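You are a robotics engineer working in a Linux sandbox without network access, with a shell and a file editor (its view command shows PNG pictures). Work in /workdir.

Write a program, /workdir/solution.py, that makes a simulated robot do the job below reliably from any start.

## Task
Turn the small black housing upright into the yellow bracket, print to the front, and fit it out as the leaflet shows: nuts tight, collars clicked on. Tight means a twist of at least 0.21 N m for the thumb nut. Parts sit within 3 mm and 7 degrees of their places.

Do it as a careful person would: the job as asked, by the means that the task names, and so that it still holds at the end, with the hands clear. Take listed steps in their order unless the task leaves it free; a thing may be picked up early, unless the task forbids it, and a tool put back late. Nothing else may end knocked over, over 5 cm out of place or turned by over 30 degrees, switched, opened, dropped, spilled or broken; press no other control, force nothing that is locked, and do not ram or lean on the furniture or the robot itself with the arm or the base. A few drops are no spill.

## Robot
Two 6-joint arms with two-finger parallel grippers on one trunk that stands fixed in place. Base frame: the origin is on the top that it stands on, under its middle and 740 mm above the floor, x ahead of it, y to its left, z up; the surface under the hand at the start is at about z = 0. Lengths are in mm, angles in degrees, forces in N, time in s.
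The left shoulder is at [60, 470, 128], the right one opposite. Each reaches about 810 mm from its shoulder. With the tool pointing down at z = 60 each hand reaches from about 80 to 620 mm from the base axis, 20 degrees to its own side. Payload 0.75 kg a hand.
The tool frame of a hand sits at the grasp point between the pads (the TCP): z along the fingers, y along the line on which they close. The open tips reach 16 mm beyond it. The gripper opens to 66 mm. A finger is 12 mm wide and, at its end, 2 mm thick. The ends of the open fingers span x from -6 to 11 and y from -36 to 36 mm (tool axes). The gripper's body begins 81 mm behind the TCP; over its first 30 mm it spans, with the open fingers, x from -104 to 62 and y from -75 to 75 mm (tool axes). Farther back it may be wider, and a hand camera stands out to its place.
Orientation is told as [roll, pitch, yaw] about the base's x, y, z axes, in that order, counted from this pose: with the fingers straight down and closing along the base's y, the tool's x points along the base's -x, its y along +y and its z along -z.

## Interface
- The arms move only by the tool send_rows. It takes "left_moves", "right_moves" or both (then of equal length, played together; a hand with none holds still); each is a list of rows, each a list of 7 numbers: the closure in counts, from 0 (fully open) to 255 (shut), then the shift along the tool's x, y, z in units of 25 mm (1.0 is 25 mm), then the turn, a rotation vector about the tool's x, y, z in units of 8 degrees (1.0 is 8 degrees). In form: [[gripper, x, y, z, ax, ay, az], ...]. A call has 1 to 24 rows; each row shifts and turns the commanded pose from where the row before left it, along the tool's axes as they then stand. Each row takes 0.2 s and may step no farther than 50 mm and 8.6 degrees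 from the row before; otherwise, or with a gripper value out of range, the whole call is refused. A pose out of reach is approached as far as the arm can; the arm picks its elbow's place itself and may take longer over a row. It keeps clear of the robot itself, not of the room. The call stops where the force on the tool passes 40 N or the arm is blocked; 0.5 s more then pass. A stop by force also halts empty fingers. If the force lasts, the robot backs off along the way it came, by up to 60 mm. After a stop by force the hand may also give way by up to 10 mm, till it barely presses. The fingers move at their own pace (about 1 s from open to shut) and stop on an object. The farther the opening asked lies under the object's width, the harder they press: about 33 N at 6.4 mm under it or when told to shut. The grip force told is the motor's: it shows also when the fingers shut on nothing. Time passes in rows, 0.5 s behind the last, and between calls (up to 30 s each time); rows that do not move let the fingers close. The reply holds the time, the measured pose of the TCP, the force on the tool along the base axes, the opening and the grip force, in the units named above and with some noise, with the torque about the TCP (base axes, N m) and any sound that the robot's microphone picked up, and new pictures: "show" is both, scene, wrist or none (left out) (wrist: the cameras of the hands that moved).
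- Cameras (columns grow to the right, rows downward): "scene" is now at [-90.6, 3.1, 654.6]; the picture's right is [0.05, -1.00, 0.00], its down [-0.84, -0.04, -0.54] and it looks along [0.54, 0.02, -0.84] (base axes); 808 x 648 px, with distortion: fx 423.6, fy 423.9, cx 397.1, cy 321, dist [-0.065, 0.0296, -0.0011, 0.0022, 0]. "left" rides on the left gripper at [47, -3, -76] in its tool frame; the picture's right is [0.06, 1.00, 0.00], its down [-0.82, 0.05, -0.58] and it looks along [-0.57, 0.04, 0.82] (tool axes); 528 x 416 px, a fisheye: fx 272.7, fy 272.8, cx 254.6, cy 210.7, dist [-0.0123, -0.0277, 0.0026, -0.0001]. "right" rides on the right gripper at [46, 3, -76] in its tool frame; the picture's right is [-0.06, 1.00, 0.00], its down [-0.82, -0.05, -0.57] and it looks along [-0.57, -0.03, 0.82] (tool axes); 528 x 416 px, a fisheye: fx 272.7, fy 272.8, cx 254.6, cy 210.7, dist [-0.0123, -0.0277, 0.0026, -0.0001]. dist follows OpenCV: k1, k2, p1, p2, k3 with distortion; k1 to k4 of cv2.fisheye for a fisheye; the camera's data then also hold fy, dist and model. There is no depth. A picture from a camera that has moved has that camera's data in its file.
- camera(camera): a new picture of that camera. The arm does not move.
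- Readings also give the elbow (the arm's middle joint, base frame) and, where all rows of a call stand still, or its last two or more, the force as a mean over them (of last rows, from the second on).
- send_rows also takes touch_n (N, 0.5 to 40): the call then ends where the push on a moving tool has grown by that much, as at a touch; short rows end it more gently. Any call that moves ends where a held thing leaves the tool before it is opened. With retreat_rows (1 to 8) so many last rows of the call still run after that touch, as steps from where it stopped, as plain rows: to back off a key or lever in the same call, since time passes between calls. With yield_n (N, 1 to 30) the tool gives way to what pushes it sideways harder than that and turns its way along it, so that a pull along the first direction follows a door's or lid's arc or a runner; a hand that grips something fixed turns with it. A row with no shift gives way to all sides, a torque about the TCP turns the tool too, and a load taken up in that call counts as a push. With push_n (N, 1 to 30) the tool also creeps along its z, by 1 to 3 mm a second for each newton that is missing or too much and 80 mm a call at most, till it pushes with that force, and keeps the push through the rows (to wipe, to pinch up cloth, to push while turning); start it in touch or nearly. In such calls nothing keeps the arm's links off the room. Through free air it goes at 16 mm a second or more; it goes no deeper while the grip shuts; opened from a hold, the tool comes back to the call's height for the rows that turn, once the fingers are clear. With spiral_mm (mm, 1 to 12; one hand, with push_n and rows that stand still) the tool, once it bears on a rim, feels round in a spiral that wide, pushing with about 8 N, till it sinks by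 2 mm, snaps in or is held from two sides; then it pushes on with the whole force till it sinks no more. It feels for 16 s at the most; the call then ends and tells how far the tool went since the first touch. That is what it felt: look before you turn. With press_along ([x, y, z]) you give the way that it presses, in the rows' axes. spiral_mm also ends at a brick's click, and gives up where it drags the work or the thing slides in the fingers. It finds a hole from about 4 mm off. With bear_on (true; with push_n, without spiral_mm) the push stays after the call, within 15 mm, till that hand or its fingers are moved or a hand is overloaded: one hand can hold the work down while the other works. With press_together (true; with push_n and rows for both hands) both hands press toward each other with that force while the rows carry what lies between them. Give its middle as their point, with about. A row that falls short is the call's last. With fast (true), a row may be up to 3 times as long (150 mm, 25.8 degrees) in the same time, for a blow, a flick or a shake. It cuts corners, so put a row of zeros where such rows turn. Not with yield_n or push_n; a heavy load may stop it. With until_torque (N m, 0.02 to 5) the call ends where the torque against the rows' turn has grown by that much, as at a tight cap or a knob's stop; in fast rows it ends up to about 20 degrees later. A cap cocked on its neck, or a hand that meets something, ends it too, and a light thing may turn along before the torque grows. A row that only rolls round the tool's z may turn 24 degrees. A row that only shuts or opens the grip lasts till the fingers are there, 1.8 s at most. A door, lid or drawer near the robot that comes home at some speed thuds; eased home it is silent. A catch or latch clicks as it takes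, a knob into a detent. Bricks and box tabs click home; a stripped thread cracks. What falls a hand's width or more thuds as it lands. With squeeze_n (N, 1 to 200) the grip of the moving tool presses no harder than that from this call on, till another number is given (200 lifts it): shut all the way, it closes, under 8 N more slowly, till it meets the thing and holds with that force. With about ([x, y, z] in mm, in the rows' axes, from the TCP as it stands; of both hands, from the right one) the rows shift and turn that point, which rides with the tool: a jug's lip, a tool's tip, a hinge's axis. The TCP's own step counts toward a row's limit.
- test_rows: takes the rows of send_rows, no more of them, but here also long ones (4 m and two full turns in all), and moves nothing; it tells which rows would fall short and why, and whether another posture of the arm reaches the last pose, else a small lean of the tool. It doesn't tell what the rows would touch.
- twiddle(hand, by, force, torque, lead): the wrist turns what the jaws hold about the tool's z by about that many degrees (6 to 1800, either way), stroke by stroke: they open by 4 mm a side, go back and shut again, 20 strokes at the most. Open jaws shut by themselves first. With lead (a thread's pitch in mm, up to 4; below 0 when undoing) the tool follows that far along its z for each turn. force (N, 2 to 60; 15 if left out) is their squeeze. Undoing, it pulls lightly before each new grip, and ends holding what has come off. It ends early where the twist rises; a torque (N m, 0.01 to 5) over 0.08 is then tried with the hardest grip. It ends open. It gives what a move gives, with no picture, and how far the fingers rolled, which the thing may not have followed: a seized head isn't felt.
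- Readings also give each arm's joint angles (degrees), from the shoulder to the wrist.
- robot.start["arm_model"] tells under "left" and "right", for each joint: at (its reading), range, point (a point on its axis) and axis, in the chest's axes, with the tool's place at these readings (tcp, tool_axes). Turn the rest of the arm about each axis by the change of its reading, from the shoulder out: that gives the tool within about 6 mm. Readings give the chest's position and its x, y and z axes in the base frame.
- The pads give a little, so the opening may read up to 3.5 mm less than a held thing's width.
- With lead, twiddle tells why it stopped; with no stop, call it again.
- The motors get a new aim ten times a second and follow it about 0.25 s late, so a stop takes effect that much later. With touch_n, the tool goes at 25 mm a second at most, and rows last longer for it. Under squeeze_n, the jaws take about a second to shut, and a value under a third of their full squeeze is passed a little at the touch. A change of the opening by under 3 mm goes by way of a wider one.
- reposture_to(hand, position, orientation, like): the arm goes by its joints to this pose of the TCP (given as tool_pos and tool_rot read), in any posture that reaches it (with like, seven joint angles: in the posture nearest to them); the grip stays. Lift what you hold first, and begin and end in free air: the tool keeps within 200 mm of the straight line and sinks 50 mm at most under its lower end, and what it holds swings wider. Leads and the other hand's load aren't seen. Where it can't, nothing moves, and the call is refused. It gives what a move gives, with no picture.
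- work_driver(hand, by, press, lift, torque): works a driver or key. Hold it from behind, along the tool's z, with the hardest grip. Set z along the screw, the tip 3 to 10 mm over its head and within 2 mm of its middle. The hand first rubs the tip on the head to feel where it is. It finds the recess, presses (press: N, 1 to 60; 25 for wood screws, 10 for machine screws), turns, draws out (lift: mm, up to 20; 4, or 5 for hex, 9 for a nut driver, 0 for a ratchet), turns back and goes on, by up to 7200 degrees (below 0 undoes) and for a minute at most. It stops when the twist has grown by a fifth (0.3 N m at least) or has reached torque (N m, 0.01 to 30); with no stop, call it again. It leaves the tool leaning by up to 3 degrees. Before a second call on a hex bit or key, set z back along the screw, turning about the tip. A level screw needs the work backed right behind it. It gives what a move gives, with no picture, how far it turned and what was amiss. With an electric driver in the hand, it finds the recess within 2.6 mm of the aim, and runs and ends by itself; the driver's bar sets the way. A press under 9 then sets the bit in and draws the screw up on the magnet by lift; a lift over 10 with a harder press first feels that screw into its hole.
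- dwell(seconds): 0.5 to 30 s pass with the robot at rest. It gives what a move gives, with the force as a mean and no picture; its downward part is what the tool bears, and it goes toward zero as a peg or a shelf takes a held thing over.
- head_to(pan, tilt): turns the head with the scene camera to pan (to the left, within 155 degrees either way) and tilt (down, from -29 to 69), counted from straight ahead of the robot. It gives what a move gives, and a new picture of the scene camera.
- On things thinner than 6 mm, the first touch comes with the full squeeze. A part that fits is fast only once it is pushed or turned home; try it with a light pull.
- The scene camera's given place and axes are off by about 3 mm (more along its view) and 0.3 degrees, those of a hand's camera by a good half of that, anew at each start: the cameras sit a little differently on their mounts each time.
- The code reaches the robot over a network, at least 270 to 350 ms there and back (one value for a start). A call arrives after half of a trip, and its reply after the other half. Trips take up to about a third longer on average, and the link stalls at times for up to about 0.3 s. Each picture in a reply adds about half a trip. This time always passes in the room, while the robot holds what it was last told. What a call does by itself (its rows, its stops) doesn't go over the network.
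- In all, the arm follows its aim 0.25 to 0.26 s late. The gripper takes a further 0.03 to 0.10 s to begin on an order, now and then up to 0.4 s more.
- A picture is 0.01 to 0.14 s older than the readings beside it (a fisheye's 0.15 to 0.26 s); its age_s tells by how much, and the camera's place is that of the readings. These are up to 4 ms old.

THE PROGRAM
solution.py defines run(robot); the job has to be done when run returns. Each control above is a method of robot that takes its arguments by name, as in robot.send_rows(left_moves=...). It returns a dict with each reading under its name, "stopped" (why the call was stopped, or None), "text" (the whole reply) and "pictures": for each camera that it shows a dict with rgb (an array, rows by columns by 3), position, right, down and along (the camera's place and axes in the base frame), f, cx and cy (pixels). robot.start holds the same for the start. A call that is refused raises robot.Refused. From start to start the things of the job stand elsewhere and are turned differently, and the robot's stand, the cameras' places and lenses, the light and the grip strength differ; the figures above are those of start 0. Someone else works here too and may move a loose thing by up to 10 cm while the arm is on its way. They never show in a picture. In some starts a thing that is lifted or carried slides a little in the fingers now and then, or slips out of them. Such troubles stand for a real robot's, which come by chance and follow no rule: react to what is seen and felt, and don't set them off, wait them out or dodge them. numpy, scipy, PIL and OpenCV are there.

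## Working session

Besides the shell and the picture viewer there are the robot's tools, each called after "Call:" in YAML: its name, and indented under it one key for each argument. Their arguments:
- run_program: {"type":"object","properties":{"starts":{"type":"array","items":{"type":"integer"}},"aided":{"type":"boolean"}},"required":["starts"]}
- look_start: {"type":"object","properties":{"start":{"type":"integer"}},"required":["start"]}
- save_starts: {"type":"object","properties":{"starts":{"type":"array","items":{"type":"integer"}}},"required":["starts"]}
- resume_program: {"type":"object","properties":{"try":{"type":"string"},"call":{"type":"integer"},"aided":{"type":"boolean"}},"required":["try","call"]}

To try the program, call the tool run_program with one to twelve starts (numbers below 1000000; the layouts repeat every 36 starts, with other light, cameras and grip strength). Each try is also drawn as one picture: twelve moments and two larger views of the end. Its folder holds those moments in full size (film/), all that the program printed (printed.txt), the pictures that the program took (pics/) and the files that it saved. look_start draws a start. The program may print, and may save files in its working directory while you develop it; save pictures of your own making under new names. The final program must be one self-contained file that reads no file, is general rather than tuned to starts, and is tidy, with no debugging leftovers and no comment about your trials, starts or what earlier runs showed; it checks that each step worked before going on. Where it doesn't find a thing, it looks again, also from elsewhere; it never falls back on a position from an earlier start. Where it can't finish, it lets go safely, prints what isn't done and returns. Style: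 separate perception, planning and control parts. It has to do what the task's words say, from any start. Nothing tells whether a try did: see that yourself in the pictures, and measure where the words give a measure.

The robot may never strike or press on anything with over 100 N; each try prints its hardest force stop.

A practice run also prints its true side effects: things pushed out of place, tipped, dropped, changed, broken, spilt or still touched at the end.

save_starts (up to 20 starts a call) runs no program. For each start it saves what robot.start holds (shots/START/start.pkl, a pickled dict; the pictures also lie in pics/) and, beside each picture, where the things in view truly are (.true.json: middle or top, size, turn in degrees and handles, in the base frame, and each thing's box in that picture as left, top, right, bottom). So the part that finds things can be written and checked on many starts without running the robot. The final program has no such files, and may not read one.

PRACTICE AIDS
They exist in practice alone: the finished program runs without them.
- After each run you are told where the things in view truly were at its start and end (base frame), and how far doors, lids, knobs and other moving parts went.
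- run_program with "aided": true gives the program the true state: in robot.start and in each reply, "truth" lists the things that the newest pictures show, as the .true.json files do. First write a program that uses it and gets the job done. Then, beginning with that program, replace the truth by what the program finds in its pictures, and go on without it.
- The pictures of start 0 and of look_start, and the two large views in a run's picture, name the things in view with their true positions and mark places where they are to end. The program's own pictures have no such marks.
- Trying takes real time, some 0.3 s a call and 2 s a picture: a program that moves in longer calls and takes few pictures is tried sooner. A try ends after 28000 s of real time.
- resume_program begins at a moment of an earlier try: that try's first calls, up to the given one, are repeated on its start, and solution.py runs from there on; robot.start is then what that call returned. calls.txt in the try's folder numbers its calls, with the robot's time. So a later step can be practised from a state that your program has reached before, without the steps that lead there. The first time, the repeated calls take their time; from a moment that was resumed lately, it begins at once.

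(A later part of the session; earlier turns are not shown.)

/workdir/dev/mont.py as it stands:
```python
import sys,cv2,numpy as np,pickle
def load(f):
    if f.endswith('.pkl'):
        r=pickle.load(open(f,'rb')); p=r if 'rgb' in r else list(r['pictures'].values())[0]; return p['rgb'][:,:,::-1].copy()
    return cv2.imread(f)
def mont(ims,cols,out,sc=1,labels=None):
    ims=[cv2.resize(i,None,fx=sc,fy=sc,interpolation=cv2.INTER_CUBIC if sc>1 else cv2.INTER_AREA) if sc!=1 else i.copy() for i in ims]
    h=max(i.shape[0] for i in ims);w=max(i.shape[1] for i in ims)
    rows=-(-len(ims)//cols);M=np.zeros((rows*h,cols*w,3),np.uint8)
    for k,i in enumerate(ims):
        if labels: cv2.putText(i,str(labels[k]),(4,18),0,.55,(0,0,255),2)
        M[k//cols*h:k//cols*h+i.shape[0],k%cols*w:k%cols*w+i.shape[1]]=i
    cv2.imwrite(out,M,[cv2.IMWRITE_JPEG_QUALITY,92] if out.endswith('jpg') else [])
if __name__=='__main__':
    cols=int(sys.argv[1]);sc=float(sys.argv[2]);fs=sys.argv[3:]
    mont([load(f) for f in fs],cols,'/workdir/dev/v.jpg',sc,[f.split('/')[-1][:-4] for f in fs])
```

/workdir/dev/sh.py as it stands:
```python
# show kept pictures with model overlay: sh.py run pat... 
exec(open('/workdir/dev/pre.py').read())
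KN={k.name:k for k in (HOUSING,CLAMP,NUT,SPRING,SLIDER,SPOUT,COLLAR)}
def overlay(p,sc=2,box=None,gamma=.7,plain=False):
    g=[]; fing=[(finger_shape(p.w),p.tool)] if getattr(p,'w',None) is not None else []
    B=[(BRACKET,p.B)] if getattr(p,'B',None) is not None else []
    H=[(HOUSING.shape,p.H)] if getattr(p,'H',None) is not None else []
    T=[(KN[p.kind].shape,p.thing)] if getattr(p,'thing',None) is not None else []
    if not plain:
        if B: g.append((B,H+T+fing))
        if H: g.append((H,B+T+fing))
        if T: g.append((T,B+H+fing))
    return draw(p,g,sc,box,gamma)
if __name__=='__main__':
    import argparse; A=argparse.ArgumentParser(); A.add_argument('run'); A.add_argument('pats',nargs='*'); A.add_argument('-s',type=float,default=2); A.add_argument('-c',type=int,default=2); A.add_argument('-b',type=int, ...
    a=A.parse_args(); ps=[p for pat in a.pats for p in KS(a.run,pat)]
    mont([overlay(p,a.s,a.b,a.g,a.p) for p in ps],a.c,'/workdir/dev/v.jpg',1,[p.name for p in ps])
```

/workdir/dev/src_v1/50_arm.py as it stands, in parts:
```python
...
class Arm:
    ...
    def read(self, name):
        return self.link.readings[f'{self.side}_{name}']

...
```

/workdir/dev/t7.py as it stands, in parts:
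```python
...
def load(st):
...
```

```bash
cd /workdir; ls; ls runs | head -40; ls runs/021_* | head -60; cat dev/pre.py dev/tools.py dev/off.py; cat dev/t33.py
```

```text
__pycache__
dev
pics
runs
shots
solution.py
start0
002_start1
004_start0
005_start24
006_start28
006_start3
006_start34
007_start0
008_start0
008_start11
008_start13
008_start2
008_start5
008_start8
009_start0
010_start0
011_start0
012_start0
013_start0
014_start0
015_start0
016_start0
016_start2
017_start0
018_start0
018_start11
018_start13
018_start2
018_start5
018_start8
019_start0
020_start0
020_start11
020_start13
020_start2
020_start5
020_start8
021_start10
021_start13
021_start16
021_start19
runs/021_start10:
calls.pkl
calls.txt
cp_housing.pkl
cp_housing_over.pkl
cp_short_collar.pkl
cp_short_collar_over.pkl
cp_short_spout.pkl
cp_short_spout_over.pkl
cp_slider.pkl
cp_slider_over.pkl
cp_spring.pkl
cp_spring_over.pkl
cp_tall_collar.pkl
cp_tall_collar_over.pkl
cp_tall_spout.pkl
cp_tall_spout_over.pkl
film
film.png
k0003_scene.pkl
k0006_cal.pkl
k0009_cal.pkl
k0012_cal.pkl
k0015_cal.pkl
k0019_cal.pkl
k0022_cal.pkl
k0025_cal.pkl
k0028_cal.pkl
k0031_measure.pkl
k0040_load.pkl
k0043_load.pkl
k0052_measure.pkl
k0061_load.pkl
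k0065_load.pkl
k0077_load.pkl
k0082_after.pkl
k0084_scene.pkl
k0087_measure.pkl
k0096_load.pkl
k0100_load.pkl
k0114_load.pkl
k0119_after.pkl
k0121_scene.pkl
k0124_measure.pkl
k0133_load.pkl
k0137_load.pkl
k0147_load.pkl
k0152_after.pkl
k0154_scene.pkl
k0157_measure.pkl
k0166_load.pkl
k0170_load.pkl
k0180_load.pkl
k0185_after.pkl
k0187_scene.pkl
k0190_measure.pkl
k0200_load.pkl
k0204_load.pkl
k0219_load.pkl
k0224_after.pkl
import glob as _g
for _f in sorted(_g.glob('/workdir/dev/src/*.py')): exec(compile(open(_f).read(),_f,'exec'))
exec(open('/workdir/dev/tools.py').read())
import glob,pickle,sys,json,time
sys.path.insert(0,'/workdir/dev')
from mont import mont
np.set_printoptions(suppress=True,precision=2,linewidth=170)
TOOL_DOWN=np.diag([-1.,1.,-1.])
def toolpose(l,h): return pose(l[h+'_tool_pos'],Rotation.from_euler('xyz',l[h+'_tool_rot'],degrees=True).as_matrix()@TOOL_DOWN)
def LP(run,i):
    r=pickle.load(open(glob.glob(f'/workdir/runs/{run}*/p{i:03d}*.pkl')[0],'rb')); h=list(r['pictures'])[0]
    p=Picture(r['pictures'][h]); p.hand=h; p.last=r['last']; p.truth=r.get('truth')
    if h!='scene': p.tool=toolpose(p.last,h); p.width=p.last[h+'_width']
    return p
def draw(pic,groups,sc=2,box=None,gamma=1):
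    im=cv2.resize((255*(pic.rgb[:,:,::-1]/255.)**gamma).astype('uint8'),None,fx=sc,fy=sc,interpolation=cv2.INTER_CUBIC)
    for bodies,others,*kw in groups:
        o=visible_outline(pic,bodies,others,*kw)
        if len(o.points)==0: continue
        px=pic.project(o.points); off,q=nearest_edges(pic,px,o,2)
        for (u,v),a,b in zip(px,off,q):
            cv2.circle(im,(int(((u+.5)*sc-.5)*16),int(((v+.5)*sc-.5)*16)),14,(255,255,0) if abs(a)<1.2 and b>.25 else (255,0,255),-1,cv2.LINE_AA,4)
    if box: im=im[int(box[1]*sc):int(box[3]*sc),int(box[0]*sc):int(box[2]*sc)]
    return im
from scipy.spatial import cKDTree
def calibrate(make,P,keys,views,rounds=(4,3,2,2),psig=3.0,clear=3.0,verbose=True):
    """views: dicts pic, frame, others, pivot, spread ; make(P,view)->Shape"""
    P={k:v+(.0137*np.sin(7.3*j+1) if k in keys else 0) for j,(k,v) in enumerate(P.items())}; P0=dict(P); nk=len(keys)
    for v in views: v.setdefault('step',np.zeros(6))
    for reach in rounds:
        cache={}; data=[]
        for v in views:
            key=v.get('key')
            if key not in cache:
                S=make(P,v); cache[key]=(S,[(make({**P,k:P[k]+1e-5},v).points-S.points)/1e-5 for k in keys],cKDTree(S.points))
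            S,D,tree=cache[key]; pic=v['pic']; F=nudge(v['step'],v['pivot'])@v['frame']
            o=visible_outline(pic,[(S,F)],v['others'],clear)
            if len(o.points)<5: data.append(None); continue
            idx=tree.query(carry(inverse(F),o.points))[1]; px=pic.project(o.points); off,q=nearest_edges(pic,px,o,reach)
            Jp=np.stack([((pic.project(carry(F,S.points[idx]+.01*d[idx]))-px)/.01*o.normals).sum(1) for d in D],1)
            Jv=np.stack([((pic.project(carry(nudge(v['step']+.01*a,v['pivot'])@v['frame'],S.points[idx]))-px)/.01*o.normals).sum(1) for a in np.eye(6)],1)
            data.append((Jp,Jv,off,q))
        n=nk+6*len(views); x=np.zeros(n)
        for width in np.geomspace(reach,.6,5):
            H=np.zeros((n,n)); g=np.zeros(n); H[:nk,:nk]=np.eye(nk)/psig**2; g[:nk]=[(P0[k]-P[k])/psig**2 for k in keys]
            for j,(v,d) in enumerate(zip(views,data)):
                s=nk+6*j+np.arange(6); pr=np.asarray(v['spread'],float)**-2.; H[s,s]+=pr; g[s]-=pr*v['step']
                if d is None: continue
                Jp,Jv,off,q=d; I=np.r_[np.arange(nk),s]; J=np.c_[Jp,Jv]; r=off-J@x[I]; w=q/(1+(r/width)**2)**2*min(1,100/len(r))/width**2
                H[np.ix_(I,I)]+=J.T@(w[:,None]*J); g[I]+=J.T@(w*off); v['score']=np.mean((np.abs(r)<1.2)*np.minimum(1,2*q)); v['rms']=np.median(np.abs(r))
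            x=np.linalg.solve(H,g)
        for k,d in zip(keys,x): P[k]+=d
        for j,v in enumerate(views): v['step']=v['step']+x[nk+6*j:][:6]
    sd=np.sqrt(np.diag(np.linalg.inv(H)))
    if verbose: print({k:round(float(P[k]),2) for k in P}); print('sd',dict(zip(keys,[round(float(s),2) for s in sd])))
    return P
def SP(i,c='scene'):
    s=pickle.load(open(f'/workdir/shots/{i}/start.pkl','rb')); p=Picture(s['pictures'][c]); p.hand=c; p.last=s
    p.truth=json.load(open(f'/workdir/shots/{i}/pics/000_{c}.true.json'))['things']
    if c!='scene': p.tool=toolpose(s,c); p.width=s[c+'_width']
    return p
BR=[(300,50),(200,0),(300,-50),(250,0),(150,0),(300,50),(150,50),(250,0),(300,50),(250,0),(300,50),(300,-50),(150,50),(300,50),(150,50),(250,50),(250,0),(250,100),(250,50),(150,0),(250,0),(250,-50),(300,50),(300,50),(250,0),(300,50),(150,0),(250,100),(250,0),(200,0),(300,50),(250,100),(200,50),(200,0),(250,0),(200,-50)]
def KP(f):
    d=pickle.load(open(f,'rb')); p=Picture.__new__(Picture); p.__dict__.update(d)
    p.smooth=cv2.GaussianBlur(p.rgb.astype(np.float32),(0,0),0.6); p.tone=tone(p.smooth); p.name=f.split('/')[-1][:-4]
    return p
def KS(run,pat='*'): return [KP(f) for f in sorted(glob.glob(f'/workdir/runs/{run}*/k*{pat}*.pkl'))]
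def truth_thing(t):
    kind = {'small black housing': HOUSING, 'green spring': SPRING, 'white slider': SLIDER, 'toe clamp': CLAMP, 'grey hose spout': SPOUT, 'thumb nut': NUT, 'orange collar': COLLAR}.get(t['name'])
    if kind is None: return None
    if kind is HOUSING and t['tilt'] > 45: return Thing(kind, pose(t['centre'], turn([0, 0, t['yaw'] + 90]) @ turn([0, 90, 0])) @ pose([0, 0, -87]))
    return Thing(kind, pose([*t['centre'][:2], t['foot_top_z'][0]], turn([0, 0, t['yaw']])))
# offline: load solution.py's namespace, with a kinematic fake robot
import os,sys; os.makedirs('/tmp/off',exist_ok=True); os.chdir('/tmp/off'); open('log.txt','w')
exec(compile(open('/workdir/solution.py').read(),'/workdir/solution.py','exec'))
class Fake:
    Refused=ValueError
    def __init__(s,start,readings=None):
        s.start=start; s.r={k:v for k,v in (readings or start).items() if k!='pictures'}
        s.P={h:pose(s.r[h+'_tool_pos'],tool_rotation(*s.r[h+'_tool_rot'][::-1])) for h in('left','right')}
        s.M={h:inverse(pose(start[h+'_tool_pos'],tool_rotation(*start[h+'_tool_rot'][::-1])))@Picture(start['pictures'][h]).pose for h in s.P}
    def reply(s):
        for h,P in s.P.items(): s.r[h+'_tool_pos']=list(P[:3,3]); s.r[h+'_tool_rot']=list(tool_angles(P)[::-1])
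        return dict(s.r,text='',stopped=None,pictures={})
    def send_rows(s,**k):
        for h in s.P:
            for r in k.get(h+'_moves',[]):
                assert 0<=r[0]<=255 and np.linalg.norm(r[1:4])<=2 and (np.linalg.norm(r[4:])<=8.6/8 or not any(r[1:6]) and abs(r[6])<=3),r
                s.P[h]=s.P[h]@pose(np.array(r[1:4])*25,turn(np.array(r[4:])*8)); s.r[h+'_width']=max(s.w[h],66*(1-r[0]/255))
        return s.reply()
    def twiddle(s,**k): return s.reply()
    def dwell(s,**k): return s.reply()
    def camera(s,camera):
        p=dict(s.start['pictures'][camera])
        if camera!='scene':
            C=s.P[camera]@s.M[camera]; p.update(position=C[:3,3],right=C[:3,0],down=C[:3,1],along=C[:3,2],rgb=p['rgb']*0+128)
        return dict(text='',stopped=None,pictures={camera:p},truth=s.truth)
_fit=fit_edges
def fit_edges(p,bodies,*a,**k):
    if not p.fisheye: return _fit(p,bodies,*a,**k)
    return Fit(pose(),1.,100,np.eye(6)*10,np.zeros(6),np.zeros(6))
_sf=Arm.set_fingers
_pick=Job.pick
def pick(self,arm,thing,*a,**k):
    Fake.w[arm.side]=thing.kind.width; return _pick(self,arm,thing,*a,**k)
Job.pick=pick
Fake.w=dict(left=22,right=22)
def dry(st,cp=None):
    import json; Fake.truth=json.load(open(f'/workdir/shots/{st}/pics/000_scene.true.json'))['things']
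    start=pickle.load(open(f'/workdir/shots/{st}/start.pkl','rb'))
    run(Fake(start,restore(cp,None).link.readings if cp else None))
def joint_play(p): return np.full(6,1e-4)
_sr=Fake.send_rows
def send_rows(s,**k):
    r=_sr(s,**k)
    if 'push_n' in k:
        for h in s.P:
            if h+'_moves' in k: s.P[h]=shifted(s.P[h],-s.sink*UP)
        r=s.reply()
    if 'until_torque' in k and np.random.rand()<.3: r['stopped']='torque'
    return r
Fake.send_rows=send_rows; Fake.sink=6
exec(open('/workdir/dev/pre.py').read())
LOG=[]
def log(*a): LOG.append(a)
K={k.name:k for k in (HOUSING,CLAMP,NUT,SPRING,SLIDER,SPOUT,COLLAR)}
rng=np.random.default_rng(0); R=robot_shape([(60,470,128),(60,-470,128)]); ims=[]
for f in sorted(glob.glob('/workdir/runs/02[01]*/k*measure.pkl')):
    p=KP(f); k=K[p.kind]
    if k is HOUSING: continue
    oth=[(BRACKET.shape,p.B),(finger_shape(p.w),p.tool),(R,pose())]; LOG.clear()
    T=Thing(k,shifted(p.thing,[*rng.normal(0,8,2),0])).turned(rng.normal(0,5)); t0=time.time()
    r=locate(p,T,oth,False); r2=locate(p,T,oth,True)
    print(f.split('/')[-2][4:],k.name[-6:],r and (r.pose[:3,3]-p.thing[:3,3]).round(1),r and not k.round and turn_vector(r.pose[:3,:3]@p.thing[:3,:3].T).round(1),r2 and round(r2.pose[2,2]),LOG[2][1],[x[0] for x in LOG[3][1]],round(time.time()-t0,1))
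for f in sorted(glob.glob('/workdir/runs/02[01]*/k*after.pkl')):
    p=KP(f)
    if K[p.kind] in(SPRING,SLIDER,HOUSING): print(p.kind[:4],*[int(shows_in_bore(p,k,carry(p.H,TALL_MOUTH))) for k in(SPRING,SLIDER)],end=' | ')
```

View /workdir/start0/pics/000_scene.png

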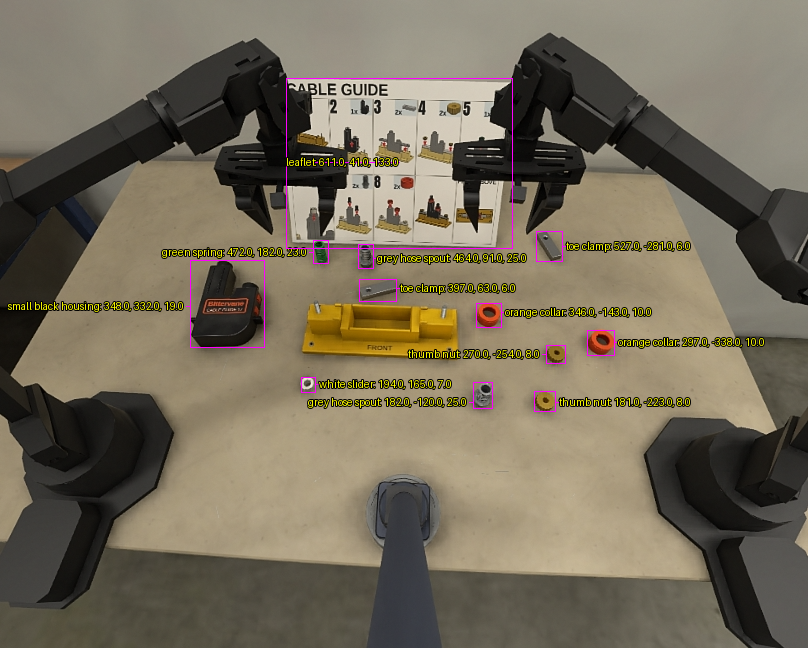

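```bash
cd /workdir/runs; ls -d 02*; grep -n -A75 "PLAN short collar" 021_start10/log.txt | cut -c1-220 | head -90; python3 - <<'E'
import pickle
d=pickle.load(open('021_start10/calls.pkl','rb'))
for c in d['calls']:
    if c[3].get('heard'): print(c[0],c[1],c[3]['heard'])
print([k for k in d['calls'][10][3]]); print(d['calls'][10][3]['text'])
E
```

```text
020_start0
020_start11
020_start13
020_start2
020_start5
020_start8
021_start10
021_start13
021_start16
021_start19
021_start3
021_start5
022_start0
203:[226] PLAN short collar [ 448. -230.    0.] [('right', array([-135.,  -12.,    0.]), array([304.1,  25. , 118.4]), 8)]
204-[229] localise 0.0 0 [0. 0. 0. 0. 0. 0.]
205-[229] measure collar 0.68 87 [ 0.2  5.5 -0.6  0.  -0.1  0. ]
206-[230]    lower 12 [1.2 0.  0.7] [-0.1  0.1  0.1]
207-[231]    lower 4 [-0.8  0.4  0.3] [-0.   0.2  0.1]
208-[232]    lower 0 [-0.4  0.3 -0.8] [-0.   0.1  0.1]
209-[232] at grasp [ 0.4 -0.3  0.8]
210-[234] closed 38.9 [-0.3 -0.6  1.4 -0.1  0.2  0.1]
211-[238] localise 0.97 145 [ 1.   0.9 -0.1 -0.3  0.2  0. ]
212-[238] load 0.82 [-0.4 -0.2  0.4] [ 0.3 -1.7 -0.1]
213-[238] tower 0.82 11 [-0.4 -1.  -0.  -0.   0.  -0.1]
214-[239]    lower 66 [-0.4  0.3 -1.3] [ 0.2  0.2 -0. ]
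215-[240]    lower 60 [ 0.7  0.2 -3. ] [0.1 0.7 0.1]
216-[242] localise 0.95 166 [ 0.6  0.3  0.1 -0.1  0.2 -0.1]
217-[242] load 0.81 [-0.3 -0.2  0.3] [ 0.3 -1.5 -0.1]
218-[242] tower 0.67 12 [-0.6 -1.3 -0.  -0.   0.   0. ]
219-[242] CHECKPOINT short_collar_over
220-[243]    lower 55 [-0.3  0.2 -1.5] [-0.2  0.4 -0.1]
221-[244]    lower 51 [-0.4 -0.1  0.4] [-0.2 -0.2 -0.1]
222-[245]    lower 47.426655664172586 [1.6 1.2 3.4] [ 0.  -0.9  0.1]
223-[245] feel 0 [ 1.6  1.2 50.8] F [3.2, 7.3, 2.3]
224-[247]    lower 55.53996229089793 [-0.3  0.5 -0.1] [-0.1  0.2 -0. ]
225-[247] feel 1 [-0.3  0.5 55.5] F [-2.4, -5.4, -2.7]
226-[248]    lower 49.986353367682995 [-0.4  0.8  0.5] [-0.1  0.8 -0. ]
227-[248] feel 1 [-0.4  0.8 50.5] F [-0.4, 0.2, -0.1]
228-[249]    lower 43.46421866399163 [-0.5  0.7 -0.8] [-0.1  1.4 -0. ]
229-[249] feel 1 [-0.5  0.7 42.7] F [-0.4, 1.7, 1.0]
230-[250]    lower 34.65390571667206 [ 0.  -0.  -3.2] [ 0.1  2.4 -0. ]
231-[250] feel 1 [ 0.  -0.  31.4] F [-1.5, -4.5, -1.2]
232-[251]    lower 23.431101142906158 [ 0.1  0.2 -0.9] [ 0.1  3.  -0. ]
233-[251] feel 1 [ 0.1  0.2 22.5] F [0.6, 0.4, 0.4]
234-[252]    lower 14.52009101974781 [-0.  -0.4 -1.1] [ 0.1  0.3 -0.1]
235-[252] feel 1 [-0.  -0.4 13.4] F [2.6, 5.9, 2.2]
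236-[253]    lower 5.423565829057054 [ 0.1 -0.2  0.8] [-0.   0.1 -0.1]
237-[253] feel 1 [ 0.1 -0.2  6.2] F [4.7, 5.5, 1.0]
238-[254]    lower -1.772066195110014 [-0.1 -0.1  1.9] [-0.   0.1 -0. ]
239-[254] feel 1 [-0.1 -0.1  0.1] F [3.4, 7.0, 1.2]
240-[255] INSERTED short collar True
241-[256]     send_rows {'push_n': 2.5, 'press_along': [0.18531623213838683, -0.004103500338682568, 0.9826703696514929]}  heard: snap
242-[257] collar 0 [ 1.1  0.2 -1.4] [0.2, 0.9, 4.5] None
243-[258] collar 1 [ 1.3  0.5 -1.4] [1.2, 0.1, 9.4] None
244-[259] collar 2 [ 1.4  0.8 -1.4] [1.2, -0.5, 11.0] None
245-[260] collar 3 [ 1.3  1.  -1.5] [0.4, 0.6, 13.1] None
246-[261] collar 4 [ 1.5  1.1 -1.5] [0.9, -1.4, 13.8] None
247-[262] collar 5 [ 1.6  1.7 -1.6] [0.9, -2.3, 15.3] None
248-[263] collar 6 [ 1.8  1.8 -1.7] [-0.7, -3.1, 16.9] None
249-[264] collar 7 [ 1.9  1.8 -1.8] [-1.7, -4.6, 18.8] None
250-[265] collar 8 [ 2.   2.1 -1.9] [-2.0, -5.7, 20.1] None
251-[266] collar 9 [ 2.2  2.2 -2.6] [-2.5, -6.5, 21.7] None
252-[267] collar 10 [ 2.3  2.3 -2.7] [-4.4, -7.9, 24.1] None
253-[268] collar 11 [ 3.   3.5 -4.8] [-1.6, -5.6, 24.4] None
254-[269] collar 12 [ 3.2  3.8 -6.8] [-1.5, -5.7, 24.6] None
255-[270] collar 13 [ 3.4  4.1 -7.6] [-2.6, -6.9, 27.8] None
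256-[271] collar 14 [ 3.5  4.2 -7.7] [-2.4, -9.0, 30.1] None
257-[274] localise 0.96 100 [-0.5 -0.7 -1.1 -0.   0.1  0. ]
258-[274] load 0.56 [-1.3  0.3  2.9] [  0.1 -33.3   0. ]
259-[279] localise 0.97 113 [ 0.7 -0.   0.6  0.   0.2 -0. ]
260-[281] TRUTH [('ousing', [305.0, 51.0, 99.0], -90.0, 0), ('spring', [305.0, 82.0, 135.0], 83.0, 0), ('slider', [304.0, 81.0, 164.0], 150.0, 0), (' spout', [305.0, 80.0, 197.0], -133.0, 0), (' spout', [304.0, 20.0, 142
261-[281] CHECKPOINT short_collar
262-[281] PLAN tall collar [ 495. -153.    0.] [('right', array([-30.,  32.,  -0.]), array([303.8,  85. , 174. ]), 21)]
263-[284] localise 0.94 48 [ 1.8 -2.3  0.7 -0.1 -0.   0. ]
264-[284] measure collar 0.85 81 [-0.5  5.7  1.6  0.   0.  -0. ]
265-[285]    lower 12 [ 0.2  0.3 -0.4] [ 0.  -0.1  0.2]
266-[286]    lower 4 [-0.2  0.8  0. ] [0.1 0.1 0.1]
267-[287]    lower 0 [-0.7  0.1  0.3] [ 0.1  0.1 -0. ]
268-[287] at grasp [ 0.7 -0.1 -0.3]
269-[289] closed 39.0 [ 0.5 -0.3 -0.4 -0.2 -0.1  0. ]
270-[294] localise 0.93 130 [-0.3 -0.2  0.9  0.2 -0.1  0.1]
271-[294] load 0.56 [ 1.2  0.1 -0. ] [-0.   0.7 -0. ]
272-[294] tower 0.0 0 [0. 0. 0. 0. 0. 0.]
273-[295]    lower 66 [-0.4  1.  -0.1] [0.2 0.1 0.1]
274-[296]    lower 60 [ 0.5  0.7 -0.7] [ 0.1 -0.1 -0.1]
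275-[298] localise 1.0 146 [ 0.  -1.   0.4  0.2  0.  -0. ]
276-[298] load 0.59 [ 1.2 -0.  -0.1] [-0.   0.5 -0. ]
277-[298] tower 0.0 0 [0. 0. 0. 0. 0. 0.]
278-[298] CHECKPOINT tall_collar_over
256 send_rows snap
310 send_rows snap
['stopped', 'text', 't', 'left_tool_pos', 'left_tool_rot', 'left_force', 'left_torque', 'left_width', 'left_grip_force', 'left_joint angles', 'left_elbow', 'right_tool_pos', 'right_tool_rot', 'right_force', 'right_torque', 'right_width', 'right_grip_force', 'right_joint angles', 'right_elbow', "right joints allow a turn about the tool's z of", 'chest position', 'chest axes', 'head pan, tilt', 'truth']
t: 20.2
left_tool_pos: [297.2, 471.7, 256.1]
left_tool_rot: [-0.9, 0.4, 0.1]
left_force: [1.7, 0.0, 0.1]
left_torque: [-0.02, -0.01, 0.03]
left_width: 66.2
left_grip_force: 0.0
left_joint angles: [-1.2, -22.6, 0.0, 107.3, 0.9, 95.8, -1.1]
left_elbow: [-0.4, 469.8, 426.0]
right_tool_pos: [298.1, -78.4, 182.4]
right_tool_rot: [1.0, -24.6, 83.7]
right_force: [0.5, -0.9, 0.3]
right_torque: [0.02, -0.01, 0.04]
right_width: 65.9
right_grip_force: 0.0
right_joint angles: [53.0, 6.2, 0.0, 94.4, 15.3, 59.3, -36.4]
right_elbow: [114.9, -398.0, 420.4]
right joints allow a turn about the tool's z of: [210.0, -140.0]
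chest position: [-0.1, 0.0, 128.0]
chest axes: [[1.0, 0.0, 0.0], [0.0, 1.0, 0.0], [0.0, 0.0, 1.0]]
head pan, tilt: [5.4, 59.9]
```

```bash
cd /workdir/runs; f=$(grep -l tighten 021*/log.txt | head -1); echo $f; grep -n -A140 "PLAN right thumb nut" $f | grep -v "send_rows {'squeeze_n': 12}" | cut -c1-190 | head -125
```

```text
021_start13/log.txt
130:[151] PLAN right thumb nut [ 275. -168.    0.] [('right', array([120.,   0.,   0.]), array([304.4, -55.6,  80.1]), 4)]
131-[154] localise 0.84 84 [-0.4  0.5 -0.1 -0.  -0.2  0.2]
132-[154] measure thumb nut 0.86 64 [-1.4 -1.1  0.1  0.   0.   0. ]
133-[155]    lower 12 [-0.4 -0.5 -0.3] [ 0.1 -0.1  0. ]
134-[156]    lower 4 [-1.8  0.5 -0.7] [-0.5  0.1 -0. ]
135-[157]    lower 0 [-0.5 -0.6 -1.2] [-0.1  0.2 -0.1]
136-[157] at grasp [0.5 0.6 1.2]
137-[159] closed 28.7 [-0.   1.   1.3  0.2 -0.1 -0.1]
138-[163] localise 0.99 136 [ 0.4  0.1  0.8 -0.1  0.3  0.1]
139-[163] load 0.81 [-0.7 -0.  -0.4] [-0.  -0.4 -0. ]
140-[164]    lower 27.5 [ 0.4 -1.  -0.4] [ 0.3  0.1 -0.1]
141-[165]    lower 21.5 [ 0.3 -0.8 -0.3] [ 0.3  0.2 -0.1]
142-[167] localise 0.98 132 [ 0.3 -0.2  0.2 -0.   0.3  0. ]
143-[167] load 0.83 [-0.9  0.2 -0.4] [0.1 0.2 0. ]
144-[167] CHECKPOINT right_thumb_nut_over
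145-[168]    lower 16.5 [ 0.6  0.8 -1.4] [-0.4  0.3  0. ]
146-[169]    lower 12.5 [ 0.5 -0.7 -0.7] [-0.1  0.1  0.1]
147-[170]    lower 7.783044732588436 [-0.8  0.6  0.8] [ 0.1 -0.7 -0.2]
148-[170] feel 0 [-0.8  0.6  8.5] F [1.0, 3.7, -1.1]
149-[171]    lower 3.0368970360019603 [-1.1  0.7  0.9] [ 0.1 -1.5 -0.1]
150-[171] feel 0 [-1.1  0.7  4. ] F [2.5, 6.7, -0.1]
151-[172]    lower -2.0 [-0.7  1.4  1.9] [-0.1 -2.6 -0.1]
152-[172] feel 0 [-0.7  1.4 -0.1] F [3.4, 6.7, 0.8]
153-[173] INSERTED right thumb nut True
154-[175] localise 1.0 127 [ 0.3  0.2  0.2 -0.1  0.3  0. ]
155-[175] load 0.73 [-0.9 -0.1 -0.6] [-0.1 -0.1 -0. ]
156-[180] localise 0.99 152 [ 0.5 -0.1  0.2  0.   0.2  0. ]
157-[180] CHECKPOINT right_thumb_nut_on
158-[180] strokes 168.0 [144.   0.   0.]
159-[182]    lower 12 [ 0.3 -1.3 -0.9] [ 0.2  0.2 -0.3]
160-[183]    lower 5 [-0.3 -0.7 -1.5] [-0.1  0.3  0.1]
161-[184]    lower 0 [0.7 0.4 0.5] [-0.1 -0.1 -0. ]
162-[185] round the nut [0.6 0.2 0.3]
164-[187]     send_rows {'until_torque': 0.15} 
165-[187] stroke 167 167 [-2.6  0.9  0.6] 29.2 0.05 [0.7, 2.5, -0.2] 308.1
167-[189]     send_rows {'until_torque': 0.15} 
168-[189] stroke 335 168 [-2.   0.5  0.6] 28.8 0.06 [0.6, 1.4, 0.3] 314.2
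170-[191]     send_rows {'until_torque': 0.15} 
171-[191] stroke 503 168 [-2.4  0.6  0.8] 29.1 0.03 [-0.8, 1.2, -0.3] 320.3
173-[193]     send_rows {'until_torque': 0.15} 
174-[193] stroke 671 168 [-1.4  0.4  0.2] 29.0 0.02 [-0.9, -0.7, -0.9] 326.2
176-[195]     send_rows {'until_torque': 0.15} 
177-[195] stroke 839 168 [-2.4  0.8  0.5] 29.0 0.04 [-0.9, -0.2, 0.1] 332.1
179-[197]     send_rows {'until_torque': 0.15} 
180-[197] stroke 1007 168 [-2.   0.8  0.8] 28.7 0.02 [0.0, 1.4, 0.2] 338.3
182-[199]     send_rows {'until_torque': 0.15} 
183-[199] stroke 1175 168 [-1.9  0.9  1.4] 29.1 0.01 [-1.0, -0.3, -0.2] 344.2
185-[201]     send_rows {'until_torque': 0.15} 
186-[201] stroke 1343 168 [-2.3  1.1  1.5] 28.9 0.05 [-0.6, 0.4, -0.3] 350.3
188-[203]     send_rows {'until_torque': 0.15} 
189-[203] stroke 1512 168 [-2.   0.7  1.1] 29.1 0.03 [-0.3, 1.1, -1.1] 356.5
191-[205]     send_rows {'until_torque': 0.15} 
192-[205] stroke 1679 168 [-1.4  0.5  1.2] 28.8 0.04 [-1.4, -0.7, 0.0] 362.6
194-[207]     send_rows {'until_torque': 0.15} 
195-[207] stroke 1847 168 [-2.6  0.7  1. ] 29.2 0.02 [-1.0, 1.1, -1.6] 368.6
197-[209]     send_rows {'until_torque': 0.15} 
198-[209] stroke 2016 169 [-2.4  0.7  1.4] 28.4 0.03 [-0.8, -1.1, 0.0] 375.0
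200-[211]     send_rows {'until_torque': 0.15} 
201-[211] stroke 2184 168 [-1.8  0.5  1.3] 28.8 0.08 [0.2, -0.3, 0.2] 381.6
203-[213]     send_rows {'until_torque': 0.15} 
204-[213] stroke 2352 168 [-0.5  0.2  2.1] 28.8 0.01 [-0.7, -0.4, 4.1] 388.7
206-[215]     send_rows {'until_torque': 0.15} stopped in row 4 (right hand): the torque grew by the amount asked; the commanded pose is now the measured one stopped in row 4 (right hand): t
207-[215] stroke 2408 56 [-0.9 -1.9  1.6] 28.8 -0.07 [0.2, -1.1, -0.4] 394.4
208-[217]     send_rows {'squeeze_n': 200} 
209-[218] tighten 1.2 0.225 32.8
210-[219] tighten 3.8 0.356 33.3
211-[220] tighten 7.1 0.348 32.9
212-[221] tighten 9.9 0.323 33.2
213-[222] tighten 14.0 0.137 33.1
214-[223] tighten 16.9 0.14 33.1
215-[224] tighten 20.0 0.192 33.4
216-[225] tighten 22.7 0.22 32.4
217-[226] tighten 25.2 0.315 32.7
218-[227] tighten 29.6 0.124 32.9
219-[228] tighten 32.1 0.222 32.7
220-[229] tighten 34.7 0.26 33.0
221-[230] tighten 37.2 0.404 32.8
222-[231] tighten 41.4 0.16 32.8
223-[232] tighten 44.1 0.266 32.9
224-[233] tighten 46.9 0.252 32.9
225-[234] tighten 49.5 0.306 32.6
226-[235] tighten 52.5 0.356 33.0
227-[236] tighten 55.9 0.235 32.5
228-[237] tighten 59.1 0.181 32.8
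229-[238] tighten 61.7 0.189 32.7
230-[239] tighten 65.2 0.219 33.2
231-[240] tighten 68.0 0.22 33.1
232-[241] tighten 71.2 0.129 33.0
233-[242]     send_rows {} stopped in row 2 (right hand): the force on the tool passed its limit at 45 N (the readings are from after the stop); the commanded pose is now the measured one st
234-[242] tighten 72.3 -0.0 25.8
235-[243]     send_rows {}  stops so far: 1, the hardest at 45 N
236-[243] tighten 74.8 0.048 25.1
237-[244]     send_rows {}  stops so far: 1, the hardest at 45 N
238-[244] tighten 77.8 -0.015 26.0
239-[245]     send_rows {}  stops so far: 1, the hardest at 45 N
240-[245] tighten 80.8 0.022 26.0
241-[246]     send_rows {}  stops so far: 1, the hardest at 45 N
242-[246] tighten 83.8 0.023 25.5
243-[247]     send_rows {}  stops so far: 1, the hardest at 45 N
244-[247] tighten 86.9 0.019 25.6
245-[248]     send_rows {}  stops so far: 1, the hardest at 45 N
246-[248] tighten 89.9 0.055 25.2
247-[249]     send_rows {}  stops so far: 1, the hardest at 45 N
248-[249] tighten 92.7 0.045 26.3
249-[250]     send_rows {}  stops so far: 1, the hardest at 45 N
250-[250] tighten 95.7 0.045 25.9
251-[251]     send_rows {}  stops so far: 1, the hardest at 45 N
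252-[251] tighten 98.7 0.022 25.5
253-[252]     send_rows {}  stops so far: 1, the hardest at 45 N
254-[252] tighten 101.7 0.025 25.8
255-[253]     send_rows {}  stops so far: 1, the hardest at 45 N
256-[253] tighten 104.6 0.027 25.3
257-[254]     send_rows {}  stops so far: 1, the hardest at 45 N
258-[254] tighten 107.7 0.056 25.9
259-[255]     send_rows {}  stops so far: 1, the hardest at 45 N
260-[255] tighten 110.7 0.017 25.6
261-[256]     send_rows {}  stops so far: 1, the hardest at 45 N
262-[256] tighten 113.7 0.031 25.9
263-[257]     send_rows {}  stops so far: 1, the hardest at 45 N
264-[257] tighten 116.8 0.026 25.6
265-[258]     send_rows {}  stops so far: 1, the hardest at 45 N
266-[259]     send_rows {}  stops so far: 1, the hardest at 45 N
267-[260]     send_rows {}  stops so far: 1, the hardest at 45 N
268-[261]     send_rows {}  stops so far: 1, the hardest at 45 N
269-[262]     send_rows {}  stops so far: 1, the hardest at 45 N
```

```bash
cd /workdir/runs; for f in $(grep -l tighten 02*/log.txt); do echo $f; python3 - $f <<'E'
import sys,re
L=open(sys.argv[1]).read().split('\n'); cur=[]; last=[]
for l in L:
    if '] stroke ' in l: last.append(' '.join(l.split()[2:4])+'|'+l.split(']')[2].split()[1])
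    if '] tighten' in l: cur.append(l.split()[2]+':'+l.split()[3][:5]); g=l.split()[4]
    elif cur and ('localise' in l): print('  ',last[-4:],g); print('  ',' '.join(cur[:24])); cur=[]; last=[]
if cur: print('  ',last[-4:],g); print('  ',' '.join(cur[:30]))
E
done; cat 022_start0/log.txt | tail -70 | cut -c1-200; cat ../dev/exp/x14.py; cat 021_start13/printed.txt | tail -20
```

```text
020_start2/log.txt
   ['1847 168|0.04', '2015 168|0.02', '2183 168|0.04', '2273 90|-0.02'] 32.5
   -0.5:0.045 1.0:0.053 3.3:0.067 4.7:0.092 6.9:0.095 9.2:0.042 10.8:0.11 13.1:0.062 15.0:0.149 16.9:0.18 18.5:0.172 20.5:0.118 22.4:0.211 24.6:0.244
020_start5/log.txt
   ['1847 168|0.01', '2015 168|-0.01', '2183 168|0.04', '2216 33|-0.1'] 32.5
   0.6:0.123 2.7:0.148 4.7:0.18 6.3:0.176 8.0:0.169 10.2:0.252 12.1:0.294 13.5:0.422
   ['2099 84|0.06', '2183 85|0.04', '2267 83|0.1', '2342 75|-0.07'] 32.9
   0.3:0.19 2.5:0.203 4.5:0.183 7.0:0.141 8.6:0.124 10.7:0.178 12.3:0.186 13.9:0.278 16.0:0.214 17.3:0.283 19.7:0.373
020_start8/log.txt
   ['2184 168|0.02', '2351 167|0.09', '2520 168|0.11', '2529 9|-0.08'] 31.8
   0.3:0.284 2.0:0.263 3.8:0.301 5.7:0.322 7.8:0.339 9.6:0.422
021_start13/log.txt
   ['2016 169|0.03', '2184 168|0.08', '2352 168|0.01', '2408 56|-0.07'] 25.6
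   1.2:0.225 3.8:0.356 7.1:0.348 9.9:0.323 14.0:0.137 16.9:0.14 20.0:0.192 22.7:0.22 25.2:0.315 29.6:0.124 32.1:0.222 34.7:0.26 37.2:0.404 41.4:0.16 44.1:0.266 46.9:0.252 49.5:0.306 52.5:0.356 55.9:0.235 59.1:0.181 61.7:0.189 65.2:0.219 68.0:0.22 71.2:0.129
   ['2099 84|0.06', '2183 84|0.07', '2267 84|0.07', '2344 76|-0.02'] 32.9
   1.5:0.111 4.8:0.142 8.4:0.099 10.9:0.12 13.2:0.244 16.4:0.24 18.8:0.3 21.7:0.386 24.8:0.441 28.1:0.351 30.9:0.354 34.2:0.285 37.4:0.286 40.3:0.171 43.6:0.167 46.7:0.111 49.6:0.2 51.9:0.345 54.4:0.336 57.2:0.448 60.6:0.4 63.9:0.38 66.7:0.387 70.2:0.295
021_start19/log.txt
   ['3527 168|0.09', '3695 168|0.1', '3863 168|0.08', '4031 168|0.09'] 33.4
   1.8:0.409 4.7:0.368 8.0:0.318 11.2:0.279 14.2:0.249 17.3:0.199 20.8:0.19 23.9:0.099 27.4:0.011 29.9:0.12 32.2:0.281 34.7:0.371 37.4:0.391 40.8:0.341 43.9:0.311 47.2:0.282 50.3:0.242 53.6:0.232 56.9:0.148 60.1:0.079 62.8:0.119 65.2:0.212 67.7:0.399 70.8:0.379
def experiment(robot):
    job = Job(robot)
    for a in job.arms.values(): a.follow(leg(a.tool, parking_pose(a.linkage)))
    rng = np.random.default_rng(0); out = []
    for k in range(420):
        a = job.arms['right' if k % 3 else 'left']; s = np.sign(a.linkage.shoulder[1])
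        S = Surroundings(a.linkage, job.bench.bodies(), 66)
        while True:
            if k % 2: r, an = rng.uniform(90, 260), np.radians(rng.uniform(-40, 110)); p = a.linkage.shoulder[:2] + r * np.array([np.cos(an), -s * np.sin(an)])
            else: p = np.array([rng.uniform(-40, 170), s * rng.uniform(-170, 170)])
            g = pointing([*p, rng.choice([8, 30, 60, 120])], rng.uniform(-180, 180), rng.choice([0, 0, 12, -12, 22, -22, 32, -32]))
            if a.linkage.posture(g).slack > 4 and 0 < S.clearance(g, None, 100, table=False) and S.clearance(shifted(g, 40 * UP), None, 100) < 60: break
        st = difference(g, a.aim).reshape(2, 3) @ a.aim[:3, :3]
        r = robot.robot.test_rows(**{a.side + '_moves': [[0, *map(float, st[0] / 25), *map(float, st[1] / 8)]]})
        out.append((a.side, g, r['text']))
    pickle.dump(out, open('tests.pkl', 'wb'))
```

```bash
cd /workdir/runs; for f in $(grep -l "INSERTED short collar" 02*/log.txt); do echo $f; awk '/PLAN (short|tall) collar/{print substr($0,1,120)} /INSERTED (short|tall) collar/{print prev; p=1} {if($0~/feel /)prev=$0} p&&/heard|collar [0-4] /{print substr($0,1,20) substr($0,length($0)-45)} /localise/{p=0}' $f; grep -n "pop" $f | cut -c1-150; done | cut -c1-130 | head -120
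```

```text
021_start10/log.txt
[226] PLAN short collar [ 448. -230.    0.] [('right', array([-135.,  -12.,    0.]), array([304.1,  25. , 118.4]), 8)]
[254] feel 1 [-0.1 -0.1  0.1] F [3.4, 7.0, 1.2]
[256]     send_rows 00338682568, 0.9826703696514929]}  heard: snap
[257] collar 0 [ 1.1collar 0 [ 1.1  0.2 -1.4] [0.2, 0.9, 4.5] None
[258] collar 1 [ 1.3collar 1 [ 1.3  0.5 -1.4] [1.2, 0.1, 9.4] None
[259] collar 2 [ 1.4llar 2 [ 1.4  0.8 -1.4] [1.2, -0.5, 11.0] None
[260] collar 3 [ 1.3ollar 3 [ 1.3  1.  -1.5] [0.4, 0.6, 13.1] None
[261] collar 4 [ 1.5llar 4 [ 1.5  1.1 -1.5] [0.9, -1.4, 13.8] None
[281] PLAN tall collar [ 495. -153.    0.] [('right', array([-30.,  32.,  -0.]), array([303.8,  85. , 174. ]), 21)]
[308] feel 0 [-0.5  0.8  2.6] F [2.1, 6.6, 3.1]
[310]     send_rows 74649889782, 0.8445160323759694]}  heard: snap
[311] collar 0 [1.2 1] collar 0 [1.2 2.  1.7] [1.1, 3.2, 7.0] None
[312] collar 1 [1.4 2] collar 1 [1.4 1.9 1.7] [1.2, 3.0, 8.8] None
[313] collar 2 [2.1 3] collar 2 [2.1 2.3 1.8] [0.5, 1.0, 8.9] None
[314] collar 3 [2.2 ] collar 3 [2.2 2.1 1.9] [0.7, 1.6, 11.1] None
[315] collar 4 [2.8 ] collar 4 [2.8 2.5 1.9] [0.8, 2.1, 10.7] None
021_start3/log.txt
[250] PLAN short collar [ 327. -221.    0.] [('right', array([120., -12.,   0.]), array([258.5, -30. , 118.4]), 7)]
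[279] feel 1 [ 1.1  0.6 -0.1] F [1.5, 1.6, 4.4]
[282] collar 0 [ 2.2ollar 0 [ 2.2  0.7 -1.2] [0.5, -0.7, 6.2] None
[283] collar 1 [ 2.2llar 1 [ 2.2  0.9 -1.3] [0.7, -3.3, 11.4] None
[284] collar 2 [ 2.3lar 2 [ 2.3  1.  -1.3] [-0.7, -3.7, 11.6] None
[285] collar 3 [ 2.7lar 3 [ 2.7  1.1 -1.4] [-1.4, -6.4, 13.9] None
[286] collar 4 [ 3.1lar 4 [ 3.1  1.9 -2.5] [-0.6, -4.4, 11.8] None
[295]     send_rows [295]     send_rows {}  heard: pop
[304] PLAN tall collar [ 286. -384.    0.] [('right', array([135.,  22.,   0.]), array([258.1,  30. , 174. ]), 11)]
[371] feel 13 [-2.  -1.1 34.9] F [1.9, 4.9, 1.3]
290:[295]     send_rows {}  heard: pop
```

```bash
cd /workdir/runs; sed -n '/PLAN short collar/,$p' 021_start3/log.txt | grep -v "lower" | cut -c1-260 | head -70; cd ../dev; cat mont.py; cat v2.py
```

```text
[250] PLAN short collar [ 327. -221.    0.] [('right', array([120., -12.,   0.]), array([258.5, -30. , 118.4]), 7)]
[253] localise 0.88 54 [ 0.2 -0.4  0.5 -0.1  0.1 -0.3]
[253] measure collar 0.79 96 [ 5.6 -0.5  0.3  0.1 -0.1 -0. ]
[256] at grasp [-0.  -0.1  0.3]
[258] closed 39.0 [-0.4 -0.   0.6 -0.2 -0.1  0.6]
[262] localise 0.97 143 [ 1.2  1.4  0.  -0.2  0.3  0. ]
[262] load 0.71 [ 0.3 -0.2  0.4] [ 0.2 -1.1 -0. ]
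[262] tower 0.61 13 [-0.9 -0.4 -0.  -0.   0.   0. ]
[266] localise 0.98 156 [ 0.1  0.1  0.6  0.   0.1 -0.2]
[266] load 0.7 [ 0.3 -0.1  0.3] [ 0.1 -0.5 -0. ]
[266] tower 0.81 12 [-0.9 -0.4 -0.   0.   0.  -0. ]
[266] CHECKPOINT short_collar_over
[269] feel 0 [-0.5 -0.3 46. ] F [2.9, 5.4, 0.4]
[270] feel 0 [ 1.1 -0.5 40.6] F [1.9, 4.4, 1.2]
[271] feel 0 [-0.3  0.1 33.5] F [3.1, 4.8, 0.2]
[272] feel 0 [-0.1 -0.2 30.9] F [1.9, 4.6, 3.2]
[274] feel 1 [-0.1  0.8 29.5] F [0.7, 0.6, 2.3]
[275] feel 1 [ 0.8  0.6 25.5] F [1.2, 0.8, 2.4]
[276] feel 1 [ 0.3  0.6 20.1] F [-0.1, 1.3, 2.2]
[277] feel 1 [ 0.2 -0.1 12.6] F [-1.4, -0.5, 1.7]
[278] feel 1 [1.  0.6 5.7] F [0.7, 1.0, 1.9]
[279] feel 1 [ 1.1  0.6 -0.1] F [1.5, 1.6, 4.4]
[280]     send_rows {}  heard: snap
[280] INSERTED short collar True
[281]     send_rows {'push_n': 2.5, 'press_along': [0.18863479351429566, -2.9319636413821726e-06, 0.9820473077541746]} 
[282] collar 0 [ 2.2  0.7 -1.2] [0.5, -0.7, 6.2] None
[283] collar 1 [ 2.2  0.9 -1.3] [0.7, -3.3, 11.4] None
[284] collar 2 [ 2.3  1.  -1.3] [-0.7, -3.7, 11.6] None
[285] collar 3 [ 2.7  1.1 -1.4] [-1.4, -6.4, 13.9] None
[286] collar 4 [ 3.1  1.9 -2.5] [-0.6, -4.4, 11.8] None
[287] collar 5 [ 3.2  2.4 -3.4] [-1.1, -4.9, 13.3] None
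[288] collar 6 [ 3.8  2.9 -4.5] [-0.3, -5.2, 12.8] None
[289] collar 7 [ 4.2  3.5 -5.9] [-0.9, -4.0, 12.4] None
[290] collar 8 [ 5.1  4.  -7.3] [-0.2, -4.5, 19.2] None
[291] collar 9 [ 5.3  4.1 -7.3] [-1.0, -6.2, 21.8] None
[292] collar 10 [ 5.4  4.1 -7.3] [-1.9, -7.8, 26.2] None
[293] collar 11 [ 5.7  4.3 -7.3] [-3.1, -11.3, 29.6] None
[294] collar 12 [ 5.8  4.3 -7.3] [-3.8, -12.7, 32.8] None
[295]     send_rows {}  heard: pop
[297] localise 0.85 99 [-0.1  0.1 -0.9 -0.2  0.  -0.1]
[297] load 0.28 [ 1.4 -0.2 -5.5] [ 0.1 -1.1 -0. ]
[302] localise 0.95 112 [ 0.7  0.1  0.6 -0.1  0.2 -0.1]
[304] TRUTH [('ousing', [255.0, 1.0, 99.0], -90.0, 0), ('spring', [255.0, 31.0, 135.0], -16.0, 0), ('slider', [256.0, 31.0, 164.0], -95.0, 0), (' spout', [255.0, 30.0, 197.0], 5.0, 0), (' spout', [255.0, -30.0, 142.0], 62.0, 0), ('collar', [255.0, -29.0, 128.0
[304] CHECKPOINT short_collar
[304] PLAN tall collar [ 286. -384.    0.] [('right', array([135.,  22.,   0.]), array([258.1,  30. , 174. ]), 11)]
[307] localise 0.0 0 [0. 0. 0. 0. 0. 0.]
[307] measure collar 0.52 84 [ 5.3 -0.7  1.3 -0.  -0.   0. ]
[310] at grasp [1.5 0.6 1.2]
[312] closed 38.9 [ 1.3  0.1  1.4  0.1 -0.7 -0.2]
[317] localise 1.0 169 [-0.7 -0.3  0.6 -0.1 -0.  -0. ]
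[317] load 0.63 [-1.2  0.1 -3.1] [  0.3 -17.5   0.2]
[320] localise 1.0 55 [-0.5  0.   0.3 -0.   0.2 -0.2]
[320] load 0.53 [ 0.2 -0.2  0.1] [ 0.   0.3 -0. ]
[320] tower 0.0 2 [0. 0. 0. 0. 0. 0.]
[324] localise 1.0 52 [ 0.2 -0.  -0.  -0.  -0.1 -0.1]
[324] load 0.59 [ 0.1  0.1 -1.4] [-0.1 -4.3 -0.3]
[324] tower 0.0 2 [0. 0. 0. 0. 0. 0.]
[324] CHECKPOINT tall_collar_over
[327] feel 0 [-1.4 -0.2 48. ] F [-0.6, 5.2, 0.9]
[328] feel 0 [-1.3  0.1 42.3] F [0.5, 5.6, 1.4]
[329] feel 0 [ 0.6 -0.8 34.4] F [1.0, 4.4, 1.4]
[330] feel 0 [-0.6  0.8 31.3] F [0.0, -4.9, 1.8]
[331] feel 0 [ 0.4  1.5 31.1] F [-0.3, 1.9, 11.9]
[333] feel 1 [ 0.4  1.1 31.3] F [-0.7, 1.8, 2.5]
[334] feel 1 [ 1.2  1.4 31.1] F [-1.1, 0.8, 6.0]
[336] feel 2 [-0.3  1.1 31.3] F [0.2, 1.2, 1.7]
[337] feel 2 [ 0.8  1.9 31. ] F [0.1, 0.7, 5.8]
[339] feel 3 [-1.1 -0.6 34. ] F [0.1, 5.9, 1.0]
[340] feel 3 [-0.9 -0.3 32.6] F [-0.1, 4.7, 2.5]
[342] feel 4 [ 1.2  1.6 34.3] F [0.2, 0.7, 2.1]
import sys,cv2,numpy as np,pickle
def load(f):
    if f.endswith('.pkl'):
        r=pickle.load(open(f,'rb')); p=r if 'rgb' in r else list(r['pictures'].values())[0]; return p['rgb'][:,:,::-1].copy()
    return cv2.imread(f)
def mont(ims,cols,out,sc=1,labels=None):
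    ims=[cv2.resize(i,None,fx=sc,fy=sc,interpolation=cv2.INTER_CUBIC if sc>1 else cv2.INTER_AREA) if sc!=1 else i.copy() for i in ims]
    h=max(i.shape[0] for i in ims);w=max(i.shape[1] for i in ims)
    rows=-(-len(ims)//cols);M=np.zeros((rows*h,cols*w,3),np.uint8)
    for k,i in enumerate(ims):
        if labels: cv2.putText(i,str(labels[k]),(4,18),0,.55,(0,0,255),2)
        M[k//cols*h:k//cols*h+i.shape[0],k%cols*w:k%cols*w+i.shape[1]]=i
    cv2.imwrite(out,M,[cv2.IMWRITE_JPEG_QUALITY,92] if out.endswith('jpg') else [])
if __name__=='__main__':
    cols=int(sys.argv[1]);sc=float(sys.argv[2]);fs=sys.argv[3:]
    mont([load(f) for f in fs],cols,'/workdir/dev/v.jpg',sc,[f.split('/')[-1][:-4] for f in fs])
# v2.py scale cols [x0 y0 x1 y1 | -] run:pat[:p] ...
exec(open('/workdir/dev/sh.py').read().split("if __name__")[0])
sc,cols=float(sys.argv[1]),int(sys.argv[2]); box=None if sys.argv[3]=='-' else list(map(int,sys.argv[3].split(',')))
ims=[];names=[]
for a in sys.argv[4:]:
    run,pat,*o=a.split(':')
    for f in sorted(glob.glob(f'/workdir/runs/{run}/k*{pat}*.pkl')):
        p=KP(f); ims.append(overlay(p,sc,box,.7,'p' in o)); names.append(run+' '+p.name)
mont(ims,cols,'/workdir/dev/v.jpg',1,names)
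```

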